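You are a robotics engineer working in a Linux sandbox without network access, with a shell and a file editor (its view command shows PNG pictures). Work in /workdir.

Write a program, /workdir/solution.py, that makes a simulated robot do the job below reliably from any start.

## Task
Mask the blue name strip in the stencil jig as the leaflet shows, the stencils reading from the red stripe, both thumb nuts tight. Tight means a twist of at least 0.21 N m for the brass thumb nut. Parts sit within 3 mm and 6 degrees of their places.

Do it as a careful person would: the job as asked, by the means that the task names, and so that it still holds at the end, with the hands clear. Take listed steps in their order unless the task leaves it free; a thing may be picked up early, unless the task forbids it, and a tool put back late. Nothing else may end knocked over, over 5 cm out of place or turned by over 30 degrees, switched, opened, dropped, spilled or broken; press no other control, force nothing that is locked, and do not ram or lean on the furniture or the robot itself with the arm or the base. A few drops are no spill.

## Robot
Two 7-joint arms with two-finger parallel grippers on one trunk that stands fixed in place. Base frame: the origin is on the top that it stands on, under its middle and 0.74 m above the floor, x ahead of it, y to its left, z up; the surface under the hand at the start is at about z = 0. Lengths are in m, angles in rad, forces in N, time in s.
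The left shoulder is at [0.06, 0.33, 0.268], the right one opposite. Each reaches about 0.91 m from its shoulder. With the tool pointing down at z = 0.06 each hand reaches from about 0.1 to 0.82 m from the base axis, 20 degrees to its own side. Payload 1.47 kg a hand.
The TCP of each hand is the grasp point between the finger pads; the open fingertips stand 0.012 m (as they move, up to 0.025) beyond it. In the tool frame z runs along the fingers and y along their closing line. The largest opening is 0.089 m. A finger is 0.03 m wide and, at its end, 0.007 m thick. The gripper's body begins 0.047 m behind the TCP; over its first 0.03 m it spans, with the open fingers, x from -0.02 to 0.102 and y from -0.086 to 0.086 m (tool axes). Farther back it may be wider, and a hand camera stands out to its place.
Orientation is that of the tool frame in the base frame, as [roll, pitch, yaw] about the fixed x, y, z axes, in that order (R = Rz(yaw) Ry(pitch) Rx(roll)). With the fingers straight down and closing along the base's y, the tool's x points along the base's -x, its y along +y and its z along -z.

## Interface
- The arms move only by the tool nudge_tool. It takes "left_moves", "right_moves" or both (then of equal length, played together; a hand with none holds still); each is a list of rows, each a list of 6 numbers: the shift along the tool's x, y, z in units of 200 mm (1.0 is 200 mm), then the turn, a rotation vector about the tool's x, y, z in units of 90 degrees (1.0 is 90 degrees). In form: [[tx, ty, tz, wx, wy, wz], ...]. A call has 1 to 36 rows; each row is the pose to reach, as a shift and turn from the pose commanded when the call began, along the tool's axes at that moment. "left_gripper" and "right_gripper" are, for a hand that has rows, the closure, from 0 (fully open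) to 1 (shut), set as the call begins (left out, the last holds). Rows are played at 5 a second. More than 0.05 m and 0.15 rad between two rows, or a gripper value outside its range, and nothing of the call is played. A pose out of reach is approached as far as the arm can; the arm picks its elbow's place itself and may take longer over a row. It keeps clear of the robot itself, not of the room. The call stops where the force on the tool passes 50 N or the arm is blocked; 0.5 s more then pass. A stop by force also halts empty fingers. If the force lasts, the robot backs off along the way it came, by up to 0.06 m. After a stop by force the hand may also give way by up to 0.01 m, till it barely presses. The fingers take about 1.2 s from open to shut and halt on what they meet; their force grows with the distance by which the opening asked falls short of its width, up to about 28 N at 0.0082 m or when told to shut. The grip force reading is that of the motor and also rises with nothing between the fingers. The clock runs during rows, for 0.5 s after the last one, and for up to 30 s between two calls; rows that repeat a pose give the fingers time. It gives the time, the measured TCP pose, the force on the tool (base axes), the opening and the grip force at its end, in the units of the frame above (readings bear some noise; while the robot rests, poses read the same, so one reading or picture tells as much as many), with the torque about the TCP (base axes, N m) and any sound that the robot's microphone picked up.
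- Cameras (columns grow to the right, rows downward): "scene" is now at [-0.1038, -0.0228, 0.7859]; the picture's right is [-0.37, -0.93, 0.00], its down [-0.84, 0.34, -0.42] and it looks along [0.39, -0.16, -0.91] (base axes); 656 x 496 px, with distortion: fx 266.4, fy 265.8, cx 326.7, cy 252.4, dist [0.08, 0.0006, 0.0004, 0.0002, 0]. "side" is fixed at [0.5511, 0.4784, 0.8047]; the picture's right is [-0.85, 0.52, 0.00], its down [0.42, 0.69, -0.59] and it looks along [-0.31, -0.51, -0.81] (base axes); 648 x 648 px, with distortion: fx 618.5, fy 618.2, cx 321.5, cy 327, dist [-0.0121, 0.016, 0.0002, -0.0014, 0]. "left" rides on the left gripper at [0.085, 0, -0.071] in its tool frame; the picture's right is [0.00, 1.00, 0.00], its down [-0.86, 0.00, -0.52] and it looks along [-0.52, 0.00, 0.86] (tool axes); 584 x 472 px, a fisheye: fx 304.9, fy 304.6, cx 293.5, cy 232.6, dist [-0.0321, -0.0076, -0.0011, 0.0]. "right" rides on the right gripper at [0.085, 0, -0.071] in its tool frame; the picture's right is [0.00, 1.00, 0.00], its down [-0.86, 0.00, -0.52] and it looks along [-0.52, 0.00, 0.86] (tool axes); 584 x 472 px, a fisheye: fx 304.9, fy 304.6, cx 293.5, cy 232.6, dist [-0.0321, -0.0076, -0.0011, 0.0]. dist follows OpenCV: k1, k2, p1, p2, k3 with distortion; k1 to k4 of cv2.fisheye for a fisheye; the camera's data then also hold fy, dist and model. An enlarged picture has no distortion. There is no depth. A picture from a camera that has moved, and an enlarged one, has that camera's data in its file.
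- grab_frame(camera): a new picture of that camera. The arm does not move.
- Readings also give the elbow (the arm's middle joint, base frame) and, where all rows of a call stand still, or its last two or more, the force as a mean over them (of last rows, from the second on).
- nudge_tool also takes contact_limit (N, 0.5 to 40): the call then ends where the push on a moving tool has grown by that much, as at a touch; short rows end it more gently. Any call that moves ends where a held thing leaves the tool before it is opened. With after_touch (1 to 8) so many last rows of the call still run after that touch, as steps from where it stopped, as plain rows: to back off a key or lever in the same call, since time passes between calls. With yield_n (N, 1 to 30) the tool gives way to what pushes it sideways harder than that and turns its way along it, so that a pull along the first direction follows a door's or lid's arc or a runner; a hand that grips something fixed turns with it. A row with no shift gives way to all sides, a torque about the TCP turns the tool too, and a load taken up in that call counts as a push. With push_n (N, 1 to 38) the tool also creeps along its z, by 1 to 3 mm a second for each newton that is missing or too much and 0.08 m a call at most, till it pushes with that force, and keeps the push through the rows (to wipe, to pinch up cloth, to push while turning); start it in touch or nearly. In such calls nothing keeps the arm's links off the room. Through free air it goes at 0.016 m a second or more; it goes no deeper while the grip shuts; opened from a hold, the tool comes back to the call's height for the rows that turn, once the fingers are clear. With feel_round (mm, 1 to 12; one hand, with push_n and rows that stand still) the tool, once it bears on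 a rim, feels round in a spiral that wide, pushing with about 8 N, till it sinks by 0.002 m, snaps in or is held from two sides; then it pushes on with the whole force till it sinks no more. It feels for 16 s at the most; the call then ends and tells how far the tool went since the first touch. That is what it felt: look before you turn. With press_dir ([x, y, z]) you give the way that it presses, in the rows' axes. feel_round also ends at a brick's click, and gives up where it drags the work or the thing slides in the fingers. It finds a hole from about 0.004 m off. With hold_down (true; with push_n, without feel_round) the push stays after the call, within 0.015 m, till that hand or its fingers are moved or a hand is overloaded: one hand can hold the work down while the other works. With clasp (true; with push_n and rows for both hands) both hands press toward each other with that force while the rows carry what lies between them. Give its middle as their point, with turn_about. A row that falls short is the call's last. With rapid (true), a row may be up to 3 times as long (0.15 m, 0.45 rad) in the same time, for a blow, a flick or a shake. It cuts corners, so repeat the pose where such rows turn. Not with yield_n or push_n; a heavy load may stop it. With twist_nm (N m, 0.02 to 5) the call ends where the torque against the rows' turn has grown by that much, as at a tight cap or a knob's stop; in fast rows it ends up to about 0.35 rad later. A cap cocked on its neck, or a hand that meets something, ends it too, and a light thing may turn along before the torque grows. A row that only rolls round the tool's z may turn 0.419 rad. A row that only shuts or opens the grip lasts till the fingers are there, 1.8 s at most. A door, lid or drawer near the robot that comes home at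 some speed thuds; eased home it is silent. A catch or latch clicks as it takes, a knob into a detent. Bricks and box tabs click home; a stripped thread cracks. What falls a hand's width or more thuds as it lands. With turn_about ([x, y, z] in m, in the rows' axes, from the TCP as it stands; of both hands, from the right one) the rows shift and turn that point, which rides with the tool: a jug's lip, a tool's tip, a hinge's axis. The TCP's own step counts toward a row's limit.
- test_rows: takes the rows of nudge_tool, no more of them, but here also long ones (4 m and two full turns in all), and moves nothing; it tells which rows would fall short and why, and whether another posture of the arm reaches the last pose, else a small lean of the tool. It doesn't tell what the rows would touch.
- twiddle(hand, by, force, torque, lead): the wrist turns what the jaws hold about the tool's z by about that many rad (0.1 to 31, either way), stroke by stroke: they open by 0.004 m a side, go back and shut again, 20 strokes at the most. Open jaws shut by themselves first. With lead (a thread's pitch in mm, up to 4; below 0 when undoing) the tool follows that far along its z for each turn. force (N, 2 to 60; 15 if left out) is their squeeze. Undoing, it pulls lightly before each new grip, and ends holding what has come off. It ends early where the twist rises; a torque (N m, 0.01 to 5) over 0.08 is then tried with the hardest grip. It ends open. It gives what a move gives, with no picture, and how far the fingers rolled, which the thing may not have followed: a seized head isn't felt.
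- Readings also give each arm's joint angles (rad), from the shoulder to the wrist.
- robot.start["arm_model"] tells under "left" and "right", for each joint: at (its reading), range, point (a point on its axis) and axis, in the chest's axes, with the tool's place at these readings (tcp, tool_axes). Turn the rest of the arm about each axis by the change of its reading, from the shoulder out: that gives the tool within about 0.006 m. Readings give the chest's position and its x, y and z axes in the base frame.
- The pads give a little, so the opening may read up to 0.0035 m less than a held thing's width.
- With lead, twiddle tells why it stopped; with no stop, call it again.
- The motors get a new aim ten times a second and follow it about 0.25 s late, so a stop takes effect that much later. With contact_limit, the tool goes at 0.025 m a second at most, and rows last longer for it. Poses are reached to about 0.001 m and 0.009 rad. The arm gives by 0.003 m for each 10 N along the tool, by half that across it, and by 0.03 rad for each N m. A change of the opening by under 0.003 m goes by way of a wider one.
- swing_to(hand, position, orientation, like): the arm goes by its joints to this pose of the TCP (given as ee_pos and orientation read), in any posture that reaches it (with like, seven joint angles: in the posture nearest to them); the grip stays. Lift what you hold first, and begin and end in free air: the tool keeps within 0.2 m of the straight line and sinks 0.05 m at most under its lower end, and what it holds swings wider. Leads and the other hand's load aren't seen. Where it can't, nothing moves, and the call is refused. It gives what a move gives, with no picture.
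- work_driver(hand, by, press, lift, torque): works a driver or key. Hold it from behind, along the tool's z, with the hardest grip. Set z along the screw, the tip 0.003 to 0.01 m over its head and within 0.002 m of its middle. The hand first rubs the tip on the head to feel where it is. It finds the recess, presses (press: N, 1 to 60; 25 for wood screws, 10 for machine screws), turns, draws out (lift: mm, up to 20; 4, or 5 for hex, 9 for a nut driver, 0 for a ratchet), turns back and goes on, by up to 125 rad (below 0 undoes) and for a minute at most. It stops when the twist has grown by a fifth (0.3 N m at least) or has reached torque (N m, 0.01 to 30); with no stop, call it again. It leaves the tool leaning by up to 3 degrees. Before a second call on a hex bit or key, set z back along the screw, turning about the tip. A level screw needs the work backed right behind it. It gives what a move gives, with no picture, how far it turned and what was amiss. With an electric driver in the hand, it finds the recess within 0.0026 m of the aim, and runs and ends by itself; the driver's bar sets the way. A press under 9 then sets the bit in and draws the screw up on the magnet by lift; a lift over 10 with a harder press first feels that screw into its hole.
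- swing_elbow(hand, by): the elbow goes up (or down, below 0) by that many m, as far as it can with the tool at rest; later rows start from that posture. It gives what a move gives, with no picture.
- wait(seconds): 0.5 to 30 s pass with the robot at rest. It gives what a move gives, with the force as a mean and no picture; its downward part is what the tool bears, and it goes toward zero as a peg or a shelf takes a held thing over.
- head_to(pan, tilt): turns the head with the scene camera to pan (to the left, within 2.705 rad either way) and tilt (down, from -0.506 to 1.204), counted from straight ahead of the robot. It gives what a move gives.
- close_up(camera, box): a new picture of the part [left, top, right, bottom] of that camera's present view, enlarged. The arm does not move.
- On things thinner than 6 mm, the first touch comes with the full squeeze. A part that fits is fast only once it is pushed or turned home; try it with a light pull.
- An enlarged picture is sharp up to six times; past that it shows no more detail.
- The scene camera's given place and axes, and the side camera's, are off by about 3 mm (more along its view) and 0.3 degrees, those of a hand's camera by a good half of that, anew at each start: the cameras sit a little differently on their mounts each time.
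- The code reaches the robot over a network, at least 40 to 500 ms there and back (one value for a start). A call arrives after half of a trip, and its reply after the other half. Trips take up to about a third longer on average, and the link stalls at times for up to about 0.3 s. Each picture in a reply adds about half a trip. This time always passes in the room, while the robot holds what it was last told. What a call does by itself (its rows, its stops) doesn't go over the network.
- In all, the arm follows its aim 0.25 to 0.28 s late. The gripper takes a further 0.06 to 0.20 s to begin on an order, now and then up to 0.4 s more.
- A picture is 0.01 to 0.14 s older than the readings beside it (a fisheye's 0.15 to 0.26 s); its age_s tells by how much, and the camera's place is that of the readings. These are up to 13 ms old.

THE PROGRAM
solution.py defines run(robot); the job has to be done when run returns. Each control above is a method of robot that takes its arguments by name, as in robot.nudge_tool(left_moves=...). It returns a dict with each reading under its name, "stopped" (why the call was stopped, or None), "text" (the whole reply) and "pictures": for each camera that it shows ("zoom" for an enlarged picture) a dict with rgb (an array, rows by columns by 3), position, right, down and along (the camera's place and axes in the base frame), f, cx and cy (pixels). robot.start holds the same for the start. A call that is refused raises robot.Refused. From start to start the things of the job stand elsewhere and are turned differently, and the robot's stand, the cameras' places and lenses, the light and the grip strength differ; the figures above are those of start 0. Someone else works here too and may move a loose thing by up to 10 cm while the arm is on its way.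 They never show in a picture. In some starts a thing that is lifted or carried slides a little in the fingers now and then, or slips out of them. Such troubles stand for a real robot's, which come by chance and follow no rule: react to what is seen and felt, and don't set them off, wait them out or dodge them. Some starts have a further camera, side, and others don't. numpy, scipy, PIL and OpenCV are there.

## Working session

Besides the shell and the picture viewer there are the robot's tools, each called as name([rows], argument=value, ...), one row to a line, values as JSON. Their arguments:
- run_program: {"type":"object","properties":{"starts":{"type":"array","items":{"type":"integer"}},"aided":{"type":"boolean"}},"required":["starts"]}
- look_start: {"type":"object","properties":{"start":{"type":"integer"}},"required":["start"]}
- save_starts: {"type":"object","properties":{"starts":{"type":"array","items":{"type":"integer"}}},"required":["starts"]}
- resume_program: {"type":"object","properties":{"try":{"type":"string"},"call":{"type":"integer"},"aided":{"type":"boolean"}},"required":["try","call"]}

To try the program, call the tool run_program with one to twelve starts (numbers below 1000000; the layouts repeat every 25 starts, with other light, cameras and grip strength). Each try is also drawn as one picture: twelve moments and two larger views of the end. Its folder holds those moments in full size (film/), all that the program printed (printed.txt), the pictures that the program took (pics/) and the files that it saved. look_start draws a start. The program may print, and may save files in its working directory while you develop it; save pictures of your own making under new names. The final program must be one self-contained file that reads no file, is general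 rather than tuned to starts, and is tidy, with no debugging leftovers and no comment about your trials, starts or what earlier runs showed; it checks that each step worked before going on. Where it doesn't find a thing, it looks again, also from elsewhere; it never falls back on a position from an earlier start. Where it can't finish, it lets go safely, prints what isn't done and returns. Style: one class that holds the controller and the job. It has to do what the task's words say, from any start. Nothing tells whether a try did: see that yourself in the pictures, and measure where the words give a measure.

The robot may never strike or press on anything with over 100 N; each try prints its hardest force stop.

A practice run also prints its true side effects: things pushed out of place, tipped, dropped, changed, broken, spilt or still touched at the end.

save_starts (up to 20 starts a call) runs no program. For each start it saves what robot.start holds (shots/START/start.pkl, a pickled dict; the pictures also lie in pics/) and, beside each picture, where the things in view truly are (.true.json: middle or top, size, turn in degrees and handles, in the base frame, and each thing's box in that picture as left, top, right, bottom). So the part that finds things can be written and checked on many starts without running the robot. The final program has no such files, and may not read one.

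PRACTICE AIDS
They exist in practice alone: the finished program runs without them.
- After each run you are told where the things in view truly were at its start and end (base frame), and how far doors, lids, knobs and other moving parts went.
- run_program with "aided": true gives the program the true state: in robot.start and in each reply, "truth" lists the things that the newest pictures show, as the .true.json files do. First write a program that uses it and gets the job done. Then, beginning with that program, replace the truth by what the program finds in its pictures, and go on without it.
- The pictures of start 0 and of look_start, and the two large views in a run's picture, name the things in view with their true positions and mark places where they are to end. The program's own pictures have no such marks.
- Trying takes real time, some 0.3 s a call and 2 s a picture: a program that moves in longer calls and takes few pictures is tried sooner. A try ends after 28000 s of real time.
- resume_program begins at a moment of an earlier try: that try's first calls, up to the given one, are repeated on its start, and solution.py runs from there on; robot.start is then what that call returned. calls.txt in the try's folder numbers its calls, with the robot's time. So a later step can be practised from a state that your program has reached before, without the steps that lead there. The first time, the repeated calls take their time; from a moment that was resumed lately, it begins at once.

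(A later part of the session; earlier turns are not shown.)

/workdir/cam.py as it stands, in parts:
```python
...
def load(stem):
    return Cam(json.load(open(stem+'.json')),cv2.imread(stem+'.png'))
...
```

View /workdir/start0/pics/000_side.png

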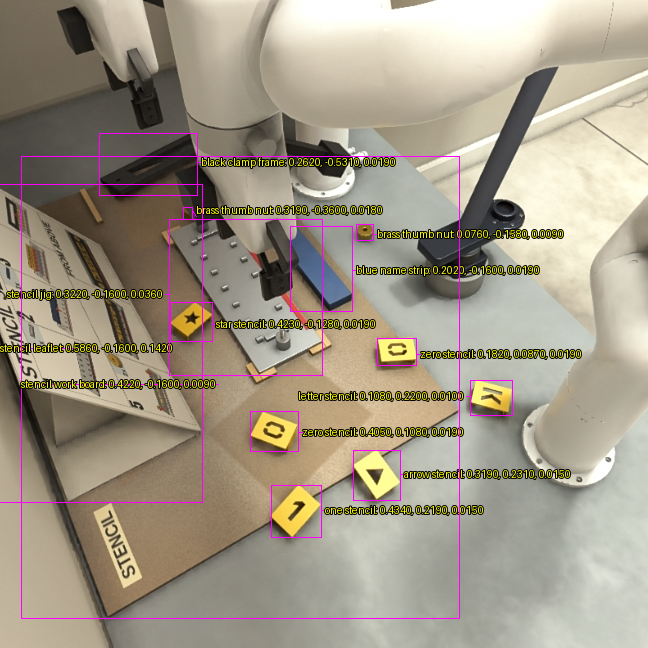

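```bash
cd /workdir && cat mont.py && ls runs runs/005_start0/pics | head -80 && python3 -c "
import pickle
d=pickle.load(open('shots/3/start.pkl','rb'))
for k,v in d.items():
    if k=='pictures':
        for c,p in v.items(): print(c,{a:(b if a!='rgb' else b.shape) for a,b in p.items()})
    elif k=='text': print(k,v[:600])
    else: print(k,v)
"; cat shots/3/pics/000_side.true.json | head -c 1500
```

```text
import sys,cv2,numpy as np
def mont(files,out,cols,scale=1.0,crop=None):
    ims=[]
    for f in files:
        im=cv2.imread(f) if isinstance(f,str) else f
        if crop: im=im[crop[1]:crop[3],crop[0]:crop[2]]
        ims.append(cv2.resize(im,None,fx=scale,fy=scale,interpolation=cv2.INTER_CUBIC if scale>1 else cv2.INTER_AREA))
    h=max(i.shape[0] for i in ims);w=max(i.shape[1] for i in ims)
    rows=(len(ims)+cols-1)//cols
    M=np.zeros((rows*h,cols*w,3),np.uint8)
    for k,i in enumerate(ims):
        M[k//cols*h:k//cols*h+i.shape[0],k%cols*w:k%cols*w+i.shape[1]]=i
    cv2.imwrite(out,M)
if __name__=='__main__':
    mont(sys.argv[4:],sys.argv[1],int(sys.argv[2]),float(sys.argv[3]))
runs:
002_start1
004_start0
005_start0
006_start0
007_start0
008_start19
009_start19
010_start19
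011_start0
011_start14
011_start19
011_start8

runs/005_start0/pics:
000_left.json
000_left.png
000_right.json
000_right.png
000_scene.json
000_scene.png
000_side.json
000_side.png
003_right.json
003_right.png
004_zoom.json
004_zoom.png
005_zoom.json
005_zoom.png
008_right.json
008_right.png
009_zoom.json
009_zoom.png
011_right.json
011_right.png
012_zoom.json
012_zoom.png
016_right.json
016_right.png
017_zoom.json
017_zoom.png
021_right.json
021_right.png
022_zoom.json
022_zoom.png
024_right.json
024_right.png
025_zoom.json
025_zoom.png
027_left.json
027_left.png
028_zoom.json
028_zoom.png
032_left.json
032_left.png
033_zoom.json
033_zoom.png
036_left.json
036_left.png
037_zoom.json
037_zoom.png
039_left.json
039_left.png
040_zoom.json
040_zoom.png
045_right.json
045_right.png
046_zoom.json
046_zoom.png
050_right.json
050_right.png
051_side.json
051_side.png
stopped None
text time_s: 0.0
left_ee_pos: [0.4186, 0.3316, 0.3029]
left_orientation: [-3.141, 0.0, -3.142]
left_force: [-0.4, 0.2, 0.0]
left_ft_torque: [-0.02, 0.01, -0.02]
left_grip_width: 0.0889
left_grip_force: 0.0
left_joint angles: [-1.019, -0.628, 0.773, 2.203, 0.428, 1.433, 2.728]
left_elbow: [0.0196, 0.1906, 0.5262]
right_ee_pos: [0.4816, -0.1202, 0.2725]
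right_orientation: [3.141, 0.0, -3.141]
right_force: [0.5, -0.4, 0.5]
right_ft_torque: [-0.01, 0.0, 0.01]
right_grip_width: 0.0889
right_grip_force: 0.1
right_joint angles: [0.387, -0.021, 0.073, 1.936, 0.002, 1.227, -2.683]
right_elbow: [0.1028, -0.3
time_s 0.0
left_ee_pos [0.4186, 0.3316, 0.3029]
left_orientation [-3.141, 0.0, -3.142]
left_force [-0.4, 0.2, 0.0]
left_ft_torque [-0.02, 0.01, -0.02]
left_grip_width 0.0889
left_grip_force 0.0
left_joint angles [-1.019, -0.628, 0.773, 2.203, 0.428, 1.433, 2.728]
left_elbow [0.0196, 0.1906, 0.5262]
right_ee_pos [0.4816, -0.1202, 0.2725]
right_orientation [3.141, 0.0, -3.141]
right_force [0.5, -0.4, 0.5]
right_ft_torque [-0.01, 0.0, 0.01]
right_grip_width 0.0889
right_grip_force 0.1
right_joint angles [0.387, -0.021, 0.073, 1.936, 0.002, 1.227, -2.683]
right_elbow [0.1028, -0.3111, 0.5614]
chest position [-0.0001, -0.0002, 0.2678]
chest axes [[1.0, 0.0004, 0.0], [-0.0004, 1.0, 0.0], [0.0, 0.0, 1.0]]
scene {'position': array([0.5912, 1.2864, 1.2257]), 'right': array([-0.9729,  0.2314,  0.    ]), 'down': array([ 0.1564,  0.6576, -0.7369]), 'along': array([-0.1705, -0.7169, -0.676 ]), 'f': 663.6, 'cx': 326.7, 'cy': 252.4, 'fy': 661.9, 'dist': array([0.08  , 0.0006, 0.0004, 0.0002, 0.    ]), 'model': 'radial', 'age_s': 0.056, 'rgb': (496, 656, 3)}
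right {'position': array([ 0.3971, -0.1203,  0.3423]), 'right': array([-8.e-04,  1.e+00, -0.e+00]), 'down': array([8.555e-01, 6.000e-04, 5.177e-01]), 'along': array([ 5.177e-01,  5.000e-04, -8.555e-01]), 'f': 304.9, 'cx': 293.5, 'cy': 232.6, 'fy': 304.6, 'dist': array([-0.0321, -0.0076, -0.0011,  0.    ]), 'model': 'fisheye', 'age_s': 0.219, 'rgb': (472, 584, 3)}
left {'position': array([0.334 , 0.3316, 0.3725]), 'right': array([-0.001,  1.   , -0.   ]), 'down': array([8.554e-01, 8.000e-04, 5.179e-01]), 'along': array([ 5.179e-01,  5.000e-04, -8.554e-01]), 'f': 304.9, 'cx': 293.5, 'cy': 232.6, 'fy': 304.6, 'dist': array([-0.0321, -0.0076, -0.0011,  0.    ]), 'model': 'fisheye', 'age_s': 0.157, 'rgb': (472, 584, 3)}
side {'position': array([-0.0488, -0.0699,  1.1728]), 'right': array([ 0.1013, -0.9949,  0.    ]), 'down': array([-0.9389, -0.0956, -0.3307]), 'along': array([ 0.329 ,  0.0335, -0.9437]), 'f': 796.2, 'cx': 321.5, 'cy': 327.0, 'fy': 795.9, 'dist': array([-0.0121,  0.016 ,  0.0002, -0.0014,  0.    ]), 'model': 'radial', 'age_s': 0.084, 'rgb': (648, 648, 3)}
arm_model {'left': {'at': [-1.01875, -0.62902, 0.77283, 2.20313, 0.42778, 1.43222, 2.72795], 'range': [[-3.05433, 3.05433], [-2.02458, 2.05949], [-3.05433, 3.05433], [-0.05236, 3.15905], [-3.05433, 3.05433], [-1.65806, 3.10669], [-3.05433, 3.05433]], 'point': [[0.06, 0.33, 0.0], [0.06, 0.33, 0.0], [-0.0304, 0.1832, 0.237], [0.0168, 0.1899, 0.2591], [0.3492, 0.3008, 0.2816], [0.3492, 0.3008, 0.2816], [0.4188, 0.3314, 0.1846]], 'axis': [[0.0, 0.0, -1.0], [-0.8515, 0.5244, 0.0], [0.3085, 0.501, -0.8086], [-0.3135, 0.8561, 0.4108], [-0.9068, -0.3983, 0.1381], [-0.4022, 0.9155, -0.0001], [0.0, 0.0001, 1.0]], 'slides': [False, False, False, False, False, False, False], 'tcp': [0.4188, 0.3313, 0.0348], 'tool_axes':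 [[-1.0, -0.0004, 0.0], [-0.0004, 1.0, -0.0001], [0.0, -0.0001, -1.0]]}, 'right': {'at': [0.38711, -0.02147, 0.0733, 1.93644, 0.00157, 1.22662, -2.68205], 'range': [[-3.05433, 3.05433], [-2.02458, 2.05949], [-3.05433, 3.05433], [-0.05236, 3.15905], [-3.05433, 3.05433], [-1.65806, 3.10669], [-3.05433, 3.05433]], 'point': [[0.06, -0.33, 0.0], [0.06, -0.33, 0.0], [0.0542, -0.3324, 0.293], [0.1012, -0.309, 0.2941], [0.4135, -0.1542, 0.2515], [0.4135, -0.1542, 0.2515], [0.4816, -0.1204, 0.1545]], 'axis': [[0.0, 0.0, 1.0], [-0.3776, 0.926, 0.0], [-0.0198, -0.0081, 0.9998], [-0.4444, 0.8958, -0.0016], [0.8435, 0.4179, -0.3375], [-0.444, 0.896, -0.0001], [0.0, -0.0001, -1.0]], 'slides': [False, False, False, False, False, False, False], 'tcp': [0.4816, -0.1205, 0.0047], 'tool_axes': [[-1.0, -0.0004, 0.0], [-0.0004, 1.0, -0.0001], [0.0, -0.0001, -1.0]]}}
{"time_s": 0.0, "things": [{"name": "blue name strip", "centre": [0.252, -0.01, 0.019], "size": [0.24, 0.044, 0.019], "yaw": -90.0, "tilt": 0, "foot_top_z": [0.009, 0.028], "box": [217, 365, 380, 412]}, {"name": "arrow stencil", "centre": [0.478, 0.327, 0.019], "size": [0.039, 0.053, 0.02], "yaw": 48.0, "tilt": 0, "foot_top_z": [0.009, 0.029], "box": [83, 211, 125, 250]}, {"name": "one stencil", "centre": [0.528, 0.248, 0.019], "size": [0.039, 0.053, 0.02], "yaw": -39.0, "tilt": 0, "foot_top_z": [0.009, 0.029], "box": [138, 188, 178, 227]}, {"name": "zero stencil", "centre": [0.092, 0.161, 0.01], "size": [0.039, 0.053, 0.02], "yaw": 7.0, "tilt": 0, "foot_top_z": [0.0, 0.02], "box": [149, 470, 190, 499]}, {"name": "zero stencil", "centre": [0.127, 0.011, 0.01], "size": [0.039, 0.053, 0.02], "yaw": 78.0, "tilt": 0, "foot_top_z": [0.0, 0.02], "box": [257, 449, 294, 492]}, {"name": "letter stencil", "centre": [0.34, 0.35, 0.015], "size":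 [0.039, 0.053, 0.02], "yaw": 160.0, "tilt": 11, "foot_top_z": [0.0, 0.029], "box": [52, 293, 95, 329]}, {"name": "star stencil", "centre": [0.247, 0.251, 0.019], "size": [0.039, 0.053, 0.02], "yaw": -5.0, "tilt": 0, "foot_top_z": [0.009, 0.029], "box": [103, 357, 147, 389]}, {"name": "black clamp frame", "centre": [0.401, -0.412, 0.013], "size": [0.33, 0.08, 0.01], "yaw": -77.0, "tilt": 3, "foot_top_z": [0.0, 0.025], "box": [459, 300, 651, 359]}, {"name": "brass thumb nut", "centre": [0.166, -0.138, 0.009], "size": [0.03, 0.03, 0.017], "yaw": -15
```

```bash
cd /workdir && python3 mont.py v/a.png 4 0.55 runs/005_start0/pics/{003_right,004_zoom,009_zoom,012_zoom,017_zoom,022_zoom,025_zoom,027_left,028_zoom,033_zoom,037_zoom,046_zoom}.png
```

```text
(no output)
```

View /workdir/v/a.png

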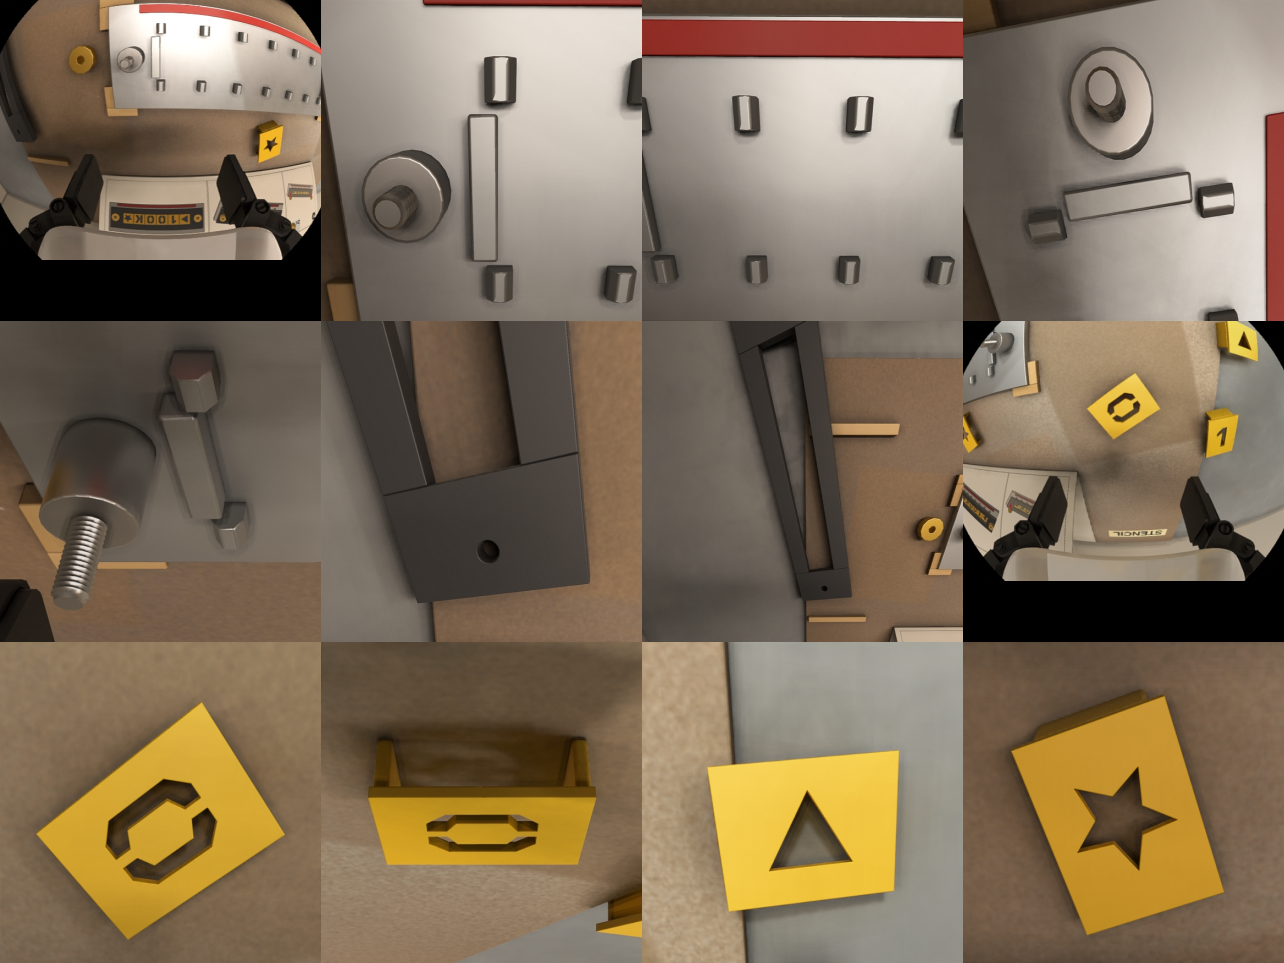

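```bash
cd /workdir && cat overlay.py | head -60; python3 -c "
import pickle,numpy as np
from scipy.spatial.transform import Rotation as Rot
np.set_printoptions(precision=4,suppress=True,linewidth=150)
for s in range(0,25,3):
    d=pickle.load(open(f'shots/{s}/start.pkl','rb'))
    for h in('left','right'):
        R=Rot.from_euler('xyz',d[h+'_orientation']).as_matrix(); p=np.array(d[h+'_ee_pos']); c=d['pictures'][h]
        print(s,h,R.T@(c['position']-p),R.T@c['along'],R.T@c['right'])
"; cat runs/005_start0/pics/004_zoom.json; grep -n "close_up" runs/005_start0/calls.txt | head -3
```

```text
import pickle,sys
from cam import *
from base import *
from mont import mont
# link index (0 = base), start, end (zero posture, from the arm's foot), radius
LIMBS=[(0,(0,0,0.04),(0,0,0.16),0.05),(1,(0,0,0.2),(0,0,0.268),0.052),(1,(0,-0.005,0.268),(0,0.03,0.268),0.055),
(2,(0,0.075,0.268),(0,0.075,0.33),0.055),(2,(0,0.05,0.37),(0,0,0.45),0.055),
(3,(0,0,0.47),(0.0525,0,0.561),0.052),(4,(0.0525,0.065,0.561),(0,0.06,0.63),0.052),(4,(-0.01,0.03,0.66),(-0.025,0,0.72),0.05),
(5,(-0.025,0,0.74),(-0.025,0.065,0.83),0.042),(5,(-0.025,0.065,0.85),(-0.025,0.055,0.9035),0.042),
(6,(-0.025,0,0.9035),(-0.101,0,0.9035),0.045),(6,(-0.101,0,0.89),(-0.101,0,0.99),0.042)]
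exec(open('limbs.py').read()) if len(sys.argv)>1 else 0
def frames(k,q):
    R=np.eye(3);t=np.zeros(3);out=[(R,t)]
    for i in range(7):
        Ri=Rot.from_rotvec(k.ax[i]*(q[i]-k.at[i])).as_matrix(); t=t+R@(k.pt[i]-Ri@k.pt[i]);R=R@Ri; out.append((R,t))
    return out
ims=[]
for s,c,crop in((4,'scene',(0,30,500,430)),(6,'scene',(156,0,656,400)),(20,'scene',(156,0,656,400)),(17,'scene',(0,0,656,496)),(1,'side',(0,0,648,648)),(0,'scene',(156,0,656,400))):
    st=pickle.load(open(f'shots/{s}/start.pkl','rb')); C=load(f'shots/{s}/pics/000_{c}'); sc=1.3; im=cv2.resize(C.img,None,fx=sc,fy=sc)
    for h in('left','right'):
        k=Kin(st,h); F0=frames(k,np.zeros(7)); F=frames(k,k.at); foot=k.pt[0]*[1,1,0]
        for l,a,b,r in LIMBS:
            for t in np.linspace(0,1,3):
                p=foot+np.array(a)*(1-t)+np.array(b)*t; p=F0[l][0].T@(p-F0[l][1]); p=F[l][0]@p+F[l][1]
                d=np.linalg.norm(p-C.p); v=(p-C.p)/d; e1=np.cross(v,[0.1,0.2,1]);e1/=np.linalg.norm(e1);e2=np.cross(v,e1)
                an=np.linspace(0,6.283,30)[:,None]; uv=C.proj(p+r*(np.cos(an)*e1+np.sin(an)*e2))*sc
                if (p-C.p)@C.R[:,2]>0.1: cv2.polylines(im,[uv.astype(np.int32)],True,[(0,0,0),(0,0,255),(0,160,0),(255,0,0),(0,140,255),(255,0,255),(200,200,0)][l],1,cv2.LINE_AA)
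    x0,y0,x1,y1=[int(v*sc) for v in crop]; ims.append(im[y0:y1,x0:x1][:560,:680])
mont(ims,'v/a.png',3)
0 left [ 0.0852 -0.0002 -0.0704] [-0.5169  0.0001  0.856 ] [0.0006 1.     0.0002]
0 right [ 0.0854  0.     -0.07  ] [-0.5172  0.0007  0.8558] [ 0.      1.     -0.0007]
3 left [ 0.0846 -0.0001 -0.0696] [-0.5179  0.0012  0.8554] [ 0.0014  1.     -0.0006]
3 right [ 0.0845 -0.     -0.0698] [-0.5177 -0.0003  0.8555] [0.0002 1.     0.0006]
6 left [ 0.0856 -0.0003 -0.0699] [-0.5167 -0.0006  0.8562] [0.0019 1.     0.0019]
6 right [ 0.0857  0.0002 -0.0697] [-0.5171 -0.0011  0.856 ] [0.0005 1.     0.0016]
9 left [ 0.0848  0.0007 -0.07  ] [-0.5171 -0.001   0.8559] [-0.      1.      0.0011]
9 right [ 0.0847  0.0007 -0.0699] [-0.5173  0.0001  0.8559] [-0.      1.     -0.0001]
12 left [ 0.0854  0.0003 -0.07  ] [-0.5169 -0.0006  0.8561] [-0.0011  1.     -0.0001]
12 right [ 0.0854  0.0004 -0.0701] [-0.517   0.0004  0.856 ] [-0.0012  1.     -0.0013]
15 left [ 0.0855 -0.     -0.0702] [-0.5166 -0.0016  0.8562] [-0.0004  1.      0.0016]
15 right [ 0.0856  0.0003 -0.0698] [-0.517  -0.0016  0.856 ] [-0.0005  1.      0.0017]
18 left [ 0.0848 -0.0001 -0.0699] [-0.5172  0.0016  0.8559] [ 0.0011  1.     -0.0013]
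18 right [ 0.0848 -0.0006 -0.0696] [-0.5169  0.0011  0.856 ] [0.0022 1.     0.0001]
21 left [ 0.0848  0.0006 -0.0699] [-0.5174 -0.0003  0.8557] [0.0007 1.     0.0008]
21 right [ 0.0848  0.0005 -0.0699] [-0.517  -0.0007  0.856 ] [-0.0003  1.      0.0007]
24 left [ 0.0846 -0.0003 -0.0699] [-0.5176 -0.001   0.8557] [-0.0005  1.      0.0009]
24 right [ 0.0848 -0.0005 -0.07  ] [-0.5165 -0.0005  0.8563] [-0.0004  1.      0.0003]
{"position": [0.3035, -0.2802, 0.1794], "right": [-0.0006, 1.0, 0.0002], "down": [0.8558, 0.0004, 0.5174], "along": [0.5174, 0.0004, -0.8558], "f": 864.0, "cx": 327.9, "cy": 737.4, "age_s": 0.219}4:4 4.2 s close_up
5:5 4.6 s close_up
8:8 6.3 s close_up
```

```bash
cd /workdir && python3 mont.py v/a.png 4 0.55 runs/008_start19/pics/{017,019,026,048,050,057,079,082,089,111,113,120}_*t.png; ls runs/008_start19/pics | wc -l
```

```text
62
```

View /workdir/v/a.png

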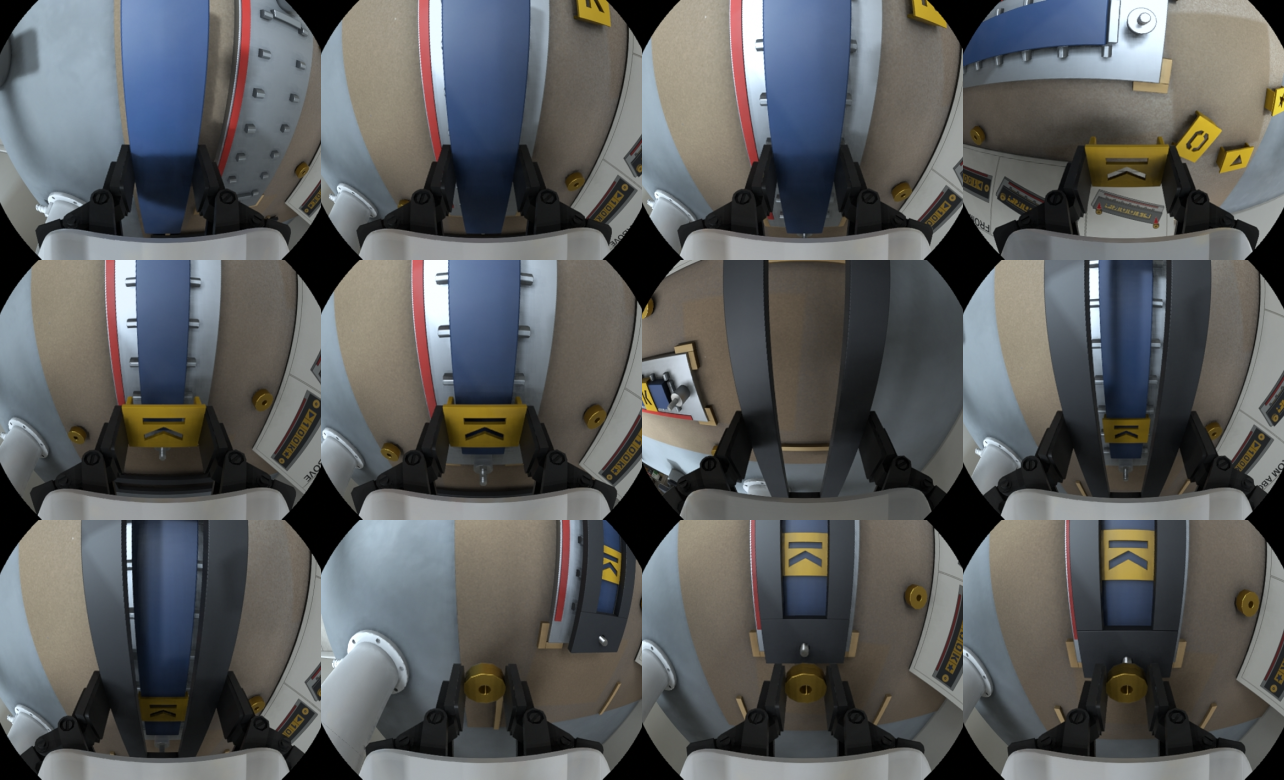

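```bash
cd /workdir && for d in runs/011_start0 runs/011_start14; do grep -E "fine|swing" $d/printed.txt | cut -c1-130 | head -40; done; tail -25 solution.py | cut -c1-220
```

```text
swing [0.25, 0.33, 0.2] [ 0.052 -1.112 -0.049  2.901 -0.04   1.347 -2.601] 8.1 None
swing [0.3, 0.25, 0.55] [-0.557 -0.33   0.059  1.698  0.948  2.407  1.201] 15.0 None
swing [0.25, 0.2, 0.25] [ 0.159 -0.66  -0.291  2.704  0.6    1.557  0.948] 21.1 None
swing [0.12, 0.17, 0.25] [ 0.613 -1.351 -0.201  2.923  0.401  1.599  1.522] 23.2 None
swing [0.25, 0.33, 0.2] [ 0.054 -1.105 -0.044  2.899 -0.042  1.344 -2.595] 7.8 None
swing [0.3, 0.25, 0.55] [-0.555 -0.33   0.054  1.7    0.949  2.405  1.201] 15.7 None
swing [0.25, 0.2, 0.25] [ 0.157 -0.66  -0.295  2.702  0.599  1.559  0.949] 21.7 None
swing [0.12, 0.17, 0.25] [ 0.613 -1.351 -0.201  2.922  0.401  1.6    1.52 ] 24.0 None
    def fine(h,p,R,n=4,gain=0.8):
        p=np.array(p); b.go(h,p,R)
        for k in range(n+1):
            pm,Rm=b.pose(h); e=p-pm; w=Rot.from_matrix(R@Rm.T).as_rotvec(); print('   fine',np.round(e*1000,1),np.round(w*1000))
            if k<n: b.go(h,b.cmd[h][0]+gain*e,Rot.from_rotvec(gain*w).as_matrix()@b.cmd[h][1])
    def dz(h,z,**k): go(h,b.cmd[h][0]+[0,0,z],**k)
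    def tr(name): print([ (t['centre'],t['yaw'],t['tilt']) for t in b.last['truth'] if name in t['name']])
    def toq(h,q,n):
        q0=np.array(b.last[h+'_joint angles'])
        for k in range(1,n+1):
            qq=q0+(np.array(q)-q0)*k/n; p,R,_,_=K[h].fk(qq)
            try: b.last=robot.swing_to(hand=h,position=list(p),orientation=list(Rot.from_matrix(R).as_euler('xyz')),like=list(qq)); b.cmd[h]=(p,R)
            except robot.Refused as e: print('refused',qq,e)
        print('toq',b.last[h+'_joint angles'],b.last['time_s'])
    def test(h,p,R):
        p0,R0=b.cmd[h]; d=R0.T@(np.array(p)-p0); w=Rot.from_matrix(R0.T@R).as_rotvec()
        r=robot.test_rows(**{h+'_moves':[list(np.r_[d/0.2,w/(np.pi/2)])]}); print('test',h,p,{k:v for k,v in r.items() if k not in('truth','text','pictures')})
    toq('right',[0,0.05,0,0.1,0,0.1,0],3)
    swing('left',[0.25,0.33,0.2],down(0.5))
    for p in([0.22,0.33,0.05],[0.18,0.33,0.05],[0.25,0.1,0.05],[0.15,0.0,0.05],[0.1,0.0,0.05],[0.1,-0.15,0.05],[0.14,-0.27,0.05],[0.09,-0.05,0.05]):
        test('left',p,down(np.pi))
    swing('left',[0.30,0.25,0.55],down(-1.95,-1.0)); shot('left')
    toq('right',[1.57,0.05,0,0.1,0,0.1,0],1); shot('left')
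    swing('left',[0.25,0.20,0.25],down(-2.0,-0.9)); shot('left')
    swing('left',[0.12,0.17,0.25],down(-2.2,-0.6)); shot('left')
```

```bash
cd /workdir && grep -l fine runs/*/printed.txt; for d in $(grep -l fine runs/*/printed.txt); do grep -E "fine|swing" $d | cut -c1-130 | head -50; done; grep -E "go |swing" runs/008_start19/printed.txt | cut -c1-110 | head -50
```

```text
runs/008_start19/printed.txt
swing [0.4, 0.4, 0.25] [-0.166 -0.433 -0.03   2.395 -0.016  1.18  -2.532] 2.2 None
swing [0.252, -0.11, 0.12] [ 0.876 -0.452 -0.021  2.808 -0.017  0.787 -0.7  ] 5.2 None
   fine [-0.9  0.3 -0.6] [ 5. -2.  2.]
   fine [-0.1 -0.9  0.6] [-6.  2.  2.]
   fine [ 0.6  0.3 -0.1] [ 3. -0. -0.]
   fine [ 0.5 -0.1 -0.2] [ 3. -0. -0.]
   fine [-0.5  0.4 -0.2] [-5.  2. -0.]
   fine [-0.7 -0.2 -0.3] [-5.  4. -0.]
   fine [0.4 0.2 0.8] [ 4.  2. -0.]
   fine [-0.2 -0.1 -0.1] [ 2. -7.  2.]
   fine [ 0.2 -0.2  0. ] [ 4.  2. -0.]
   fine [0.3 0.3 0.3] [-5.  4.  2.]
swing [0.47, 0.032, 0.1] [ 0.693  0.408  0.035  1.885 -0.023  0.852 -2.471] 36.8 None
   fine [-0.2 -0.9  0.1] [6. 0. 0.]
   fine [-0.1 -0.1  0. ] [-5. -0.  2.]
   fine [-0.3 -0.1 -0.1] [-5.  2.  2.]
swing [ 0.372 -0.17   0.11 ] [ 0.497 -0.206 -0.024  2.635 -0.009  0.71  -1.089] 52.3 None
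   fine [-0.7 -0.6 -0.4] [ 1.  2. -0.]
   fine [ 0.7 -0.3  0.9] [ 1.  2. -0.]
   fine [-0.4  0.7 -0.3] [ 1.  2. -0.]
   fine [ 0.6 -0.3 -0.1] [-2. -7. -0.]
   fine [-0.5 -0.2 -0.1] [-0.  2. -0.]
swing [0.392, -0.425, 0.13] [-0.257 -0.269 -0.021  2.627 -0.007  0.787 -0.272] 67.6 None
   fine [-0.2 -0.2 -0.2] [-2. -4.  0.]
   fine [-0.2 -0.2 -0.2] [-2. -2.  0.]
   fine [-0.1 -0.2 -0.2] [0. 7. 0.]
   fine [-0.2  0.1 -0.8] [0. 1. 3.]
   fine [0.1 0.2 0.9] [ 2.  1. -5.]
   fine [ 0.   0.1 -0.4] [2. 1. 4.]
   fine [ 0.   0.2 -0.3] [2. 1. 6.]
   fine [ 0.  -0.7  0.3] [-7.  0. -5.]
swing [0.238, -0.27, 0.12] [ 0.426 -1.045 -0.134  3.105 -0.126  1.08  -1.154] 100.2 None
   fine [ 1.2  0.7 -1.3] [-4. -6. -0.]
   fine [-0.4 -0.5  0.5] [ 7.  7. -0.]
   fine [ 0.  -0.3  0.5] [-3.  1. -0.]
   fine [-0.7  0.1 -0.6] [-3.  1. -0.]
   fine [-0.5  0.1 -0.5] [-3.  1. -0.]
   fine [ 0.3 -0.2  0.7] [ 5.  1. -0.]
   fine [ 0.5  0.  -0.3] [ 5.  1. -0.]
   fine [0.5 0.1 0. ] [-3. -1. -0.]
swing [0.4, 0.4, 0.25] [-0.166 -0.433 -0.03   2.395 -0.016  1.18  -2.532] 2.2 None
swing [0.252, -0.11, 0.12] [ 0.876 -0.452 -0.021  2.808 -0.017  0.787 -0.7  ] 5.2 None
  go [ 0.2521 -0.1103  0.0928] 15.4 err [-0.0008 -0.0006 -0.0005] None [0.0, 0.1, -0.9] [-0.03, 0.02, 0.02] 0.
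  go [ 0.372 -0.11   0.09 ] 20.4 err [ 0.0006  0.0004 -0.0002] None [-0.2, -0.2, -0.7] [0.01, 0.05, 0.01] 0.04
  go [ 0.3718 -0.1102  0.0433] 29.2 err [0.0005 0.0006 0.0112] stopped in row 11 (right hand): the force on th
  go [ 0.3718 -0.1102  0.1345] 33.8 err [-0.0005  0.0002 -0.0001] None [-0.3, -0.9, -0.5] [0.0, -0.03, 0.03] 0
swing [0.47, 0.032, 0.1] [ 0.693  0.408  0.035  1.885 -0.023  0.852 -2.471] 36.8 None
  go [0.4698 0.0312 0.1021] 46.8 err [0.0005 0.0002 0.0001] None [-0.6, 0.3, 0.5] [-0.01, 0.04, 0.0] 0.0531 27
swing [ 0.372 -0.17   0.11 ] [ 0.497 -0.206 -0.024  2.635 -0.009  0.71  -1.089] 52.3 None
  go [ 0.3722 -0.1704  0.0451] 60.7 err [0.0004 0.0007 0.0107] stopped in row 13 (right hand): the force on th
  go [ 0.3722 -0.1704  0.1358] 65.3 err [-0.0009 -0.0005 -0.0001] None [-0.4, 0.3, 0.2] [0.01, 0.01, 0.01] 0.0
swing [0.392, -0.425, 0.13] [-0.257 -0.269 -0.021  2.627 -0.007  0.787 -0.272] 67.6 None
  go [ 0.3917 -0.4253  0.1132] 77.4 err [-0.0005 -0.0009 -0.0005] None [-0.7, 0.9, -0.7] [-0.03, 0.0, 0.01] 0.
  go [ 0.372 -0.21   0.11 ] 82.4 err [0.0009 0.0004 0.0004] None [0.7, 0.0, -2.4] [-0.02, 0.0, 0.0] 0.0803 27.
  go [ 0.372 -0.11   0.11 ] 84.3 err [0.0002 0.0003 0.001 ] None [-0.3, 0.5, -1.7] [-0.04, 0.04, 0.02] 0.0803 
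  go [ 0.3719 -0.1095  0.0485] 93.4 err [-0.0001  0.0004  0.0114] stopped in row 16 (right hand): the force on
  go [ 0.3719 -0.1095  0.1399] 98.0 err [ 0.0005  0.0004 -0.0009] None [-0.4, 0.6, 0.9] [-0.02, 0.01, 0.01] 0.
swing [0.238, -0.27, 0.12] [ 0.426 -1.045 -0.134  3.105 -0.126  1.08  -1.154] 100.2 None
  go [ 0.2386 -0.2698  0.1194] 110.9 err [-0.0004  0.0007  0.0012] None [-0.1, 0.1, -1.5] [0.01, -0.03, 0.02] 
  go [ 0.372 -0.256  0.12 ] 115.9 err [ 0.0007 -0.001   0.0004] None [0.2, 0.0, -0.7] [-0.02, -0.02, 0.0] 0.02
  go [ 0.3717 -0.256   0.0784] 124.2 err [-0.0002 -0.0001  0.0129] stopped in row 9 (right hand): the force on
```

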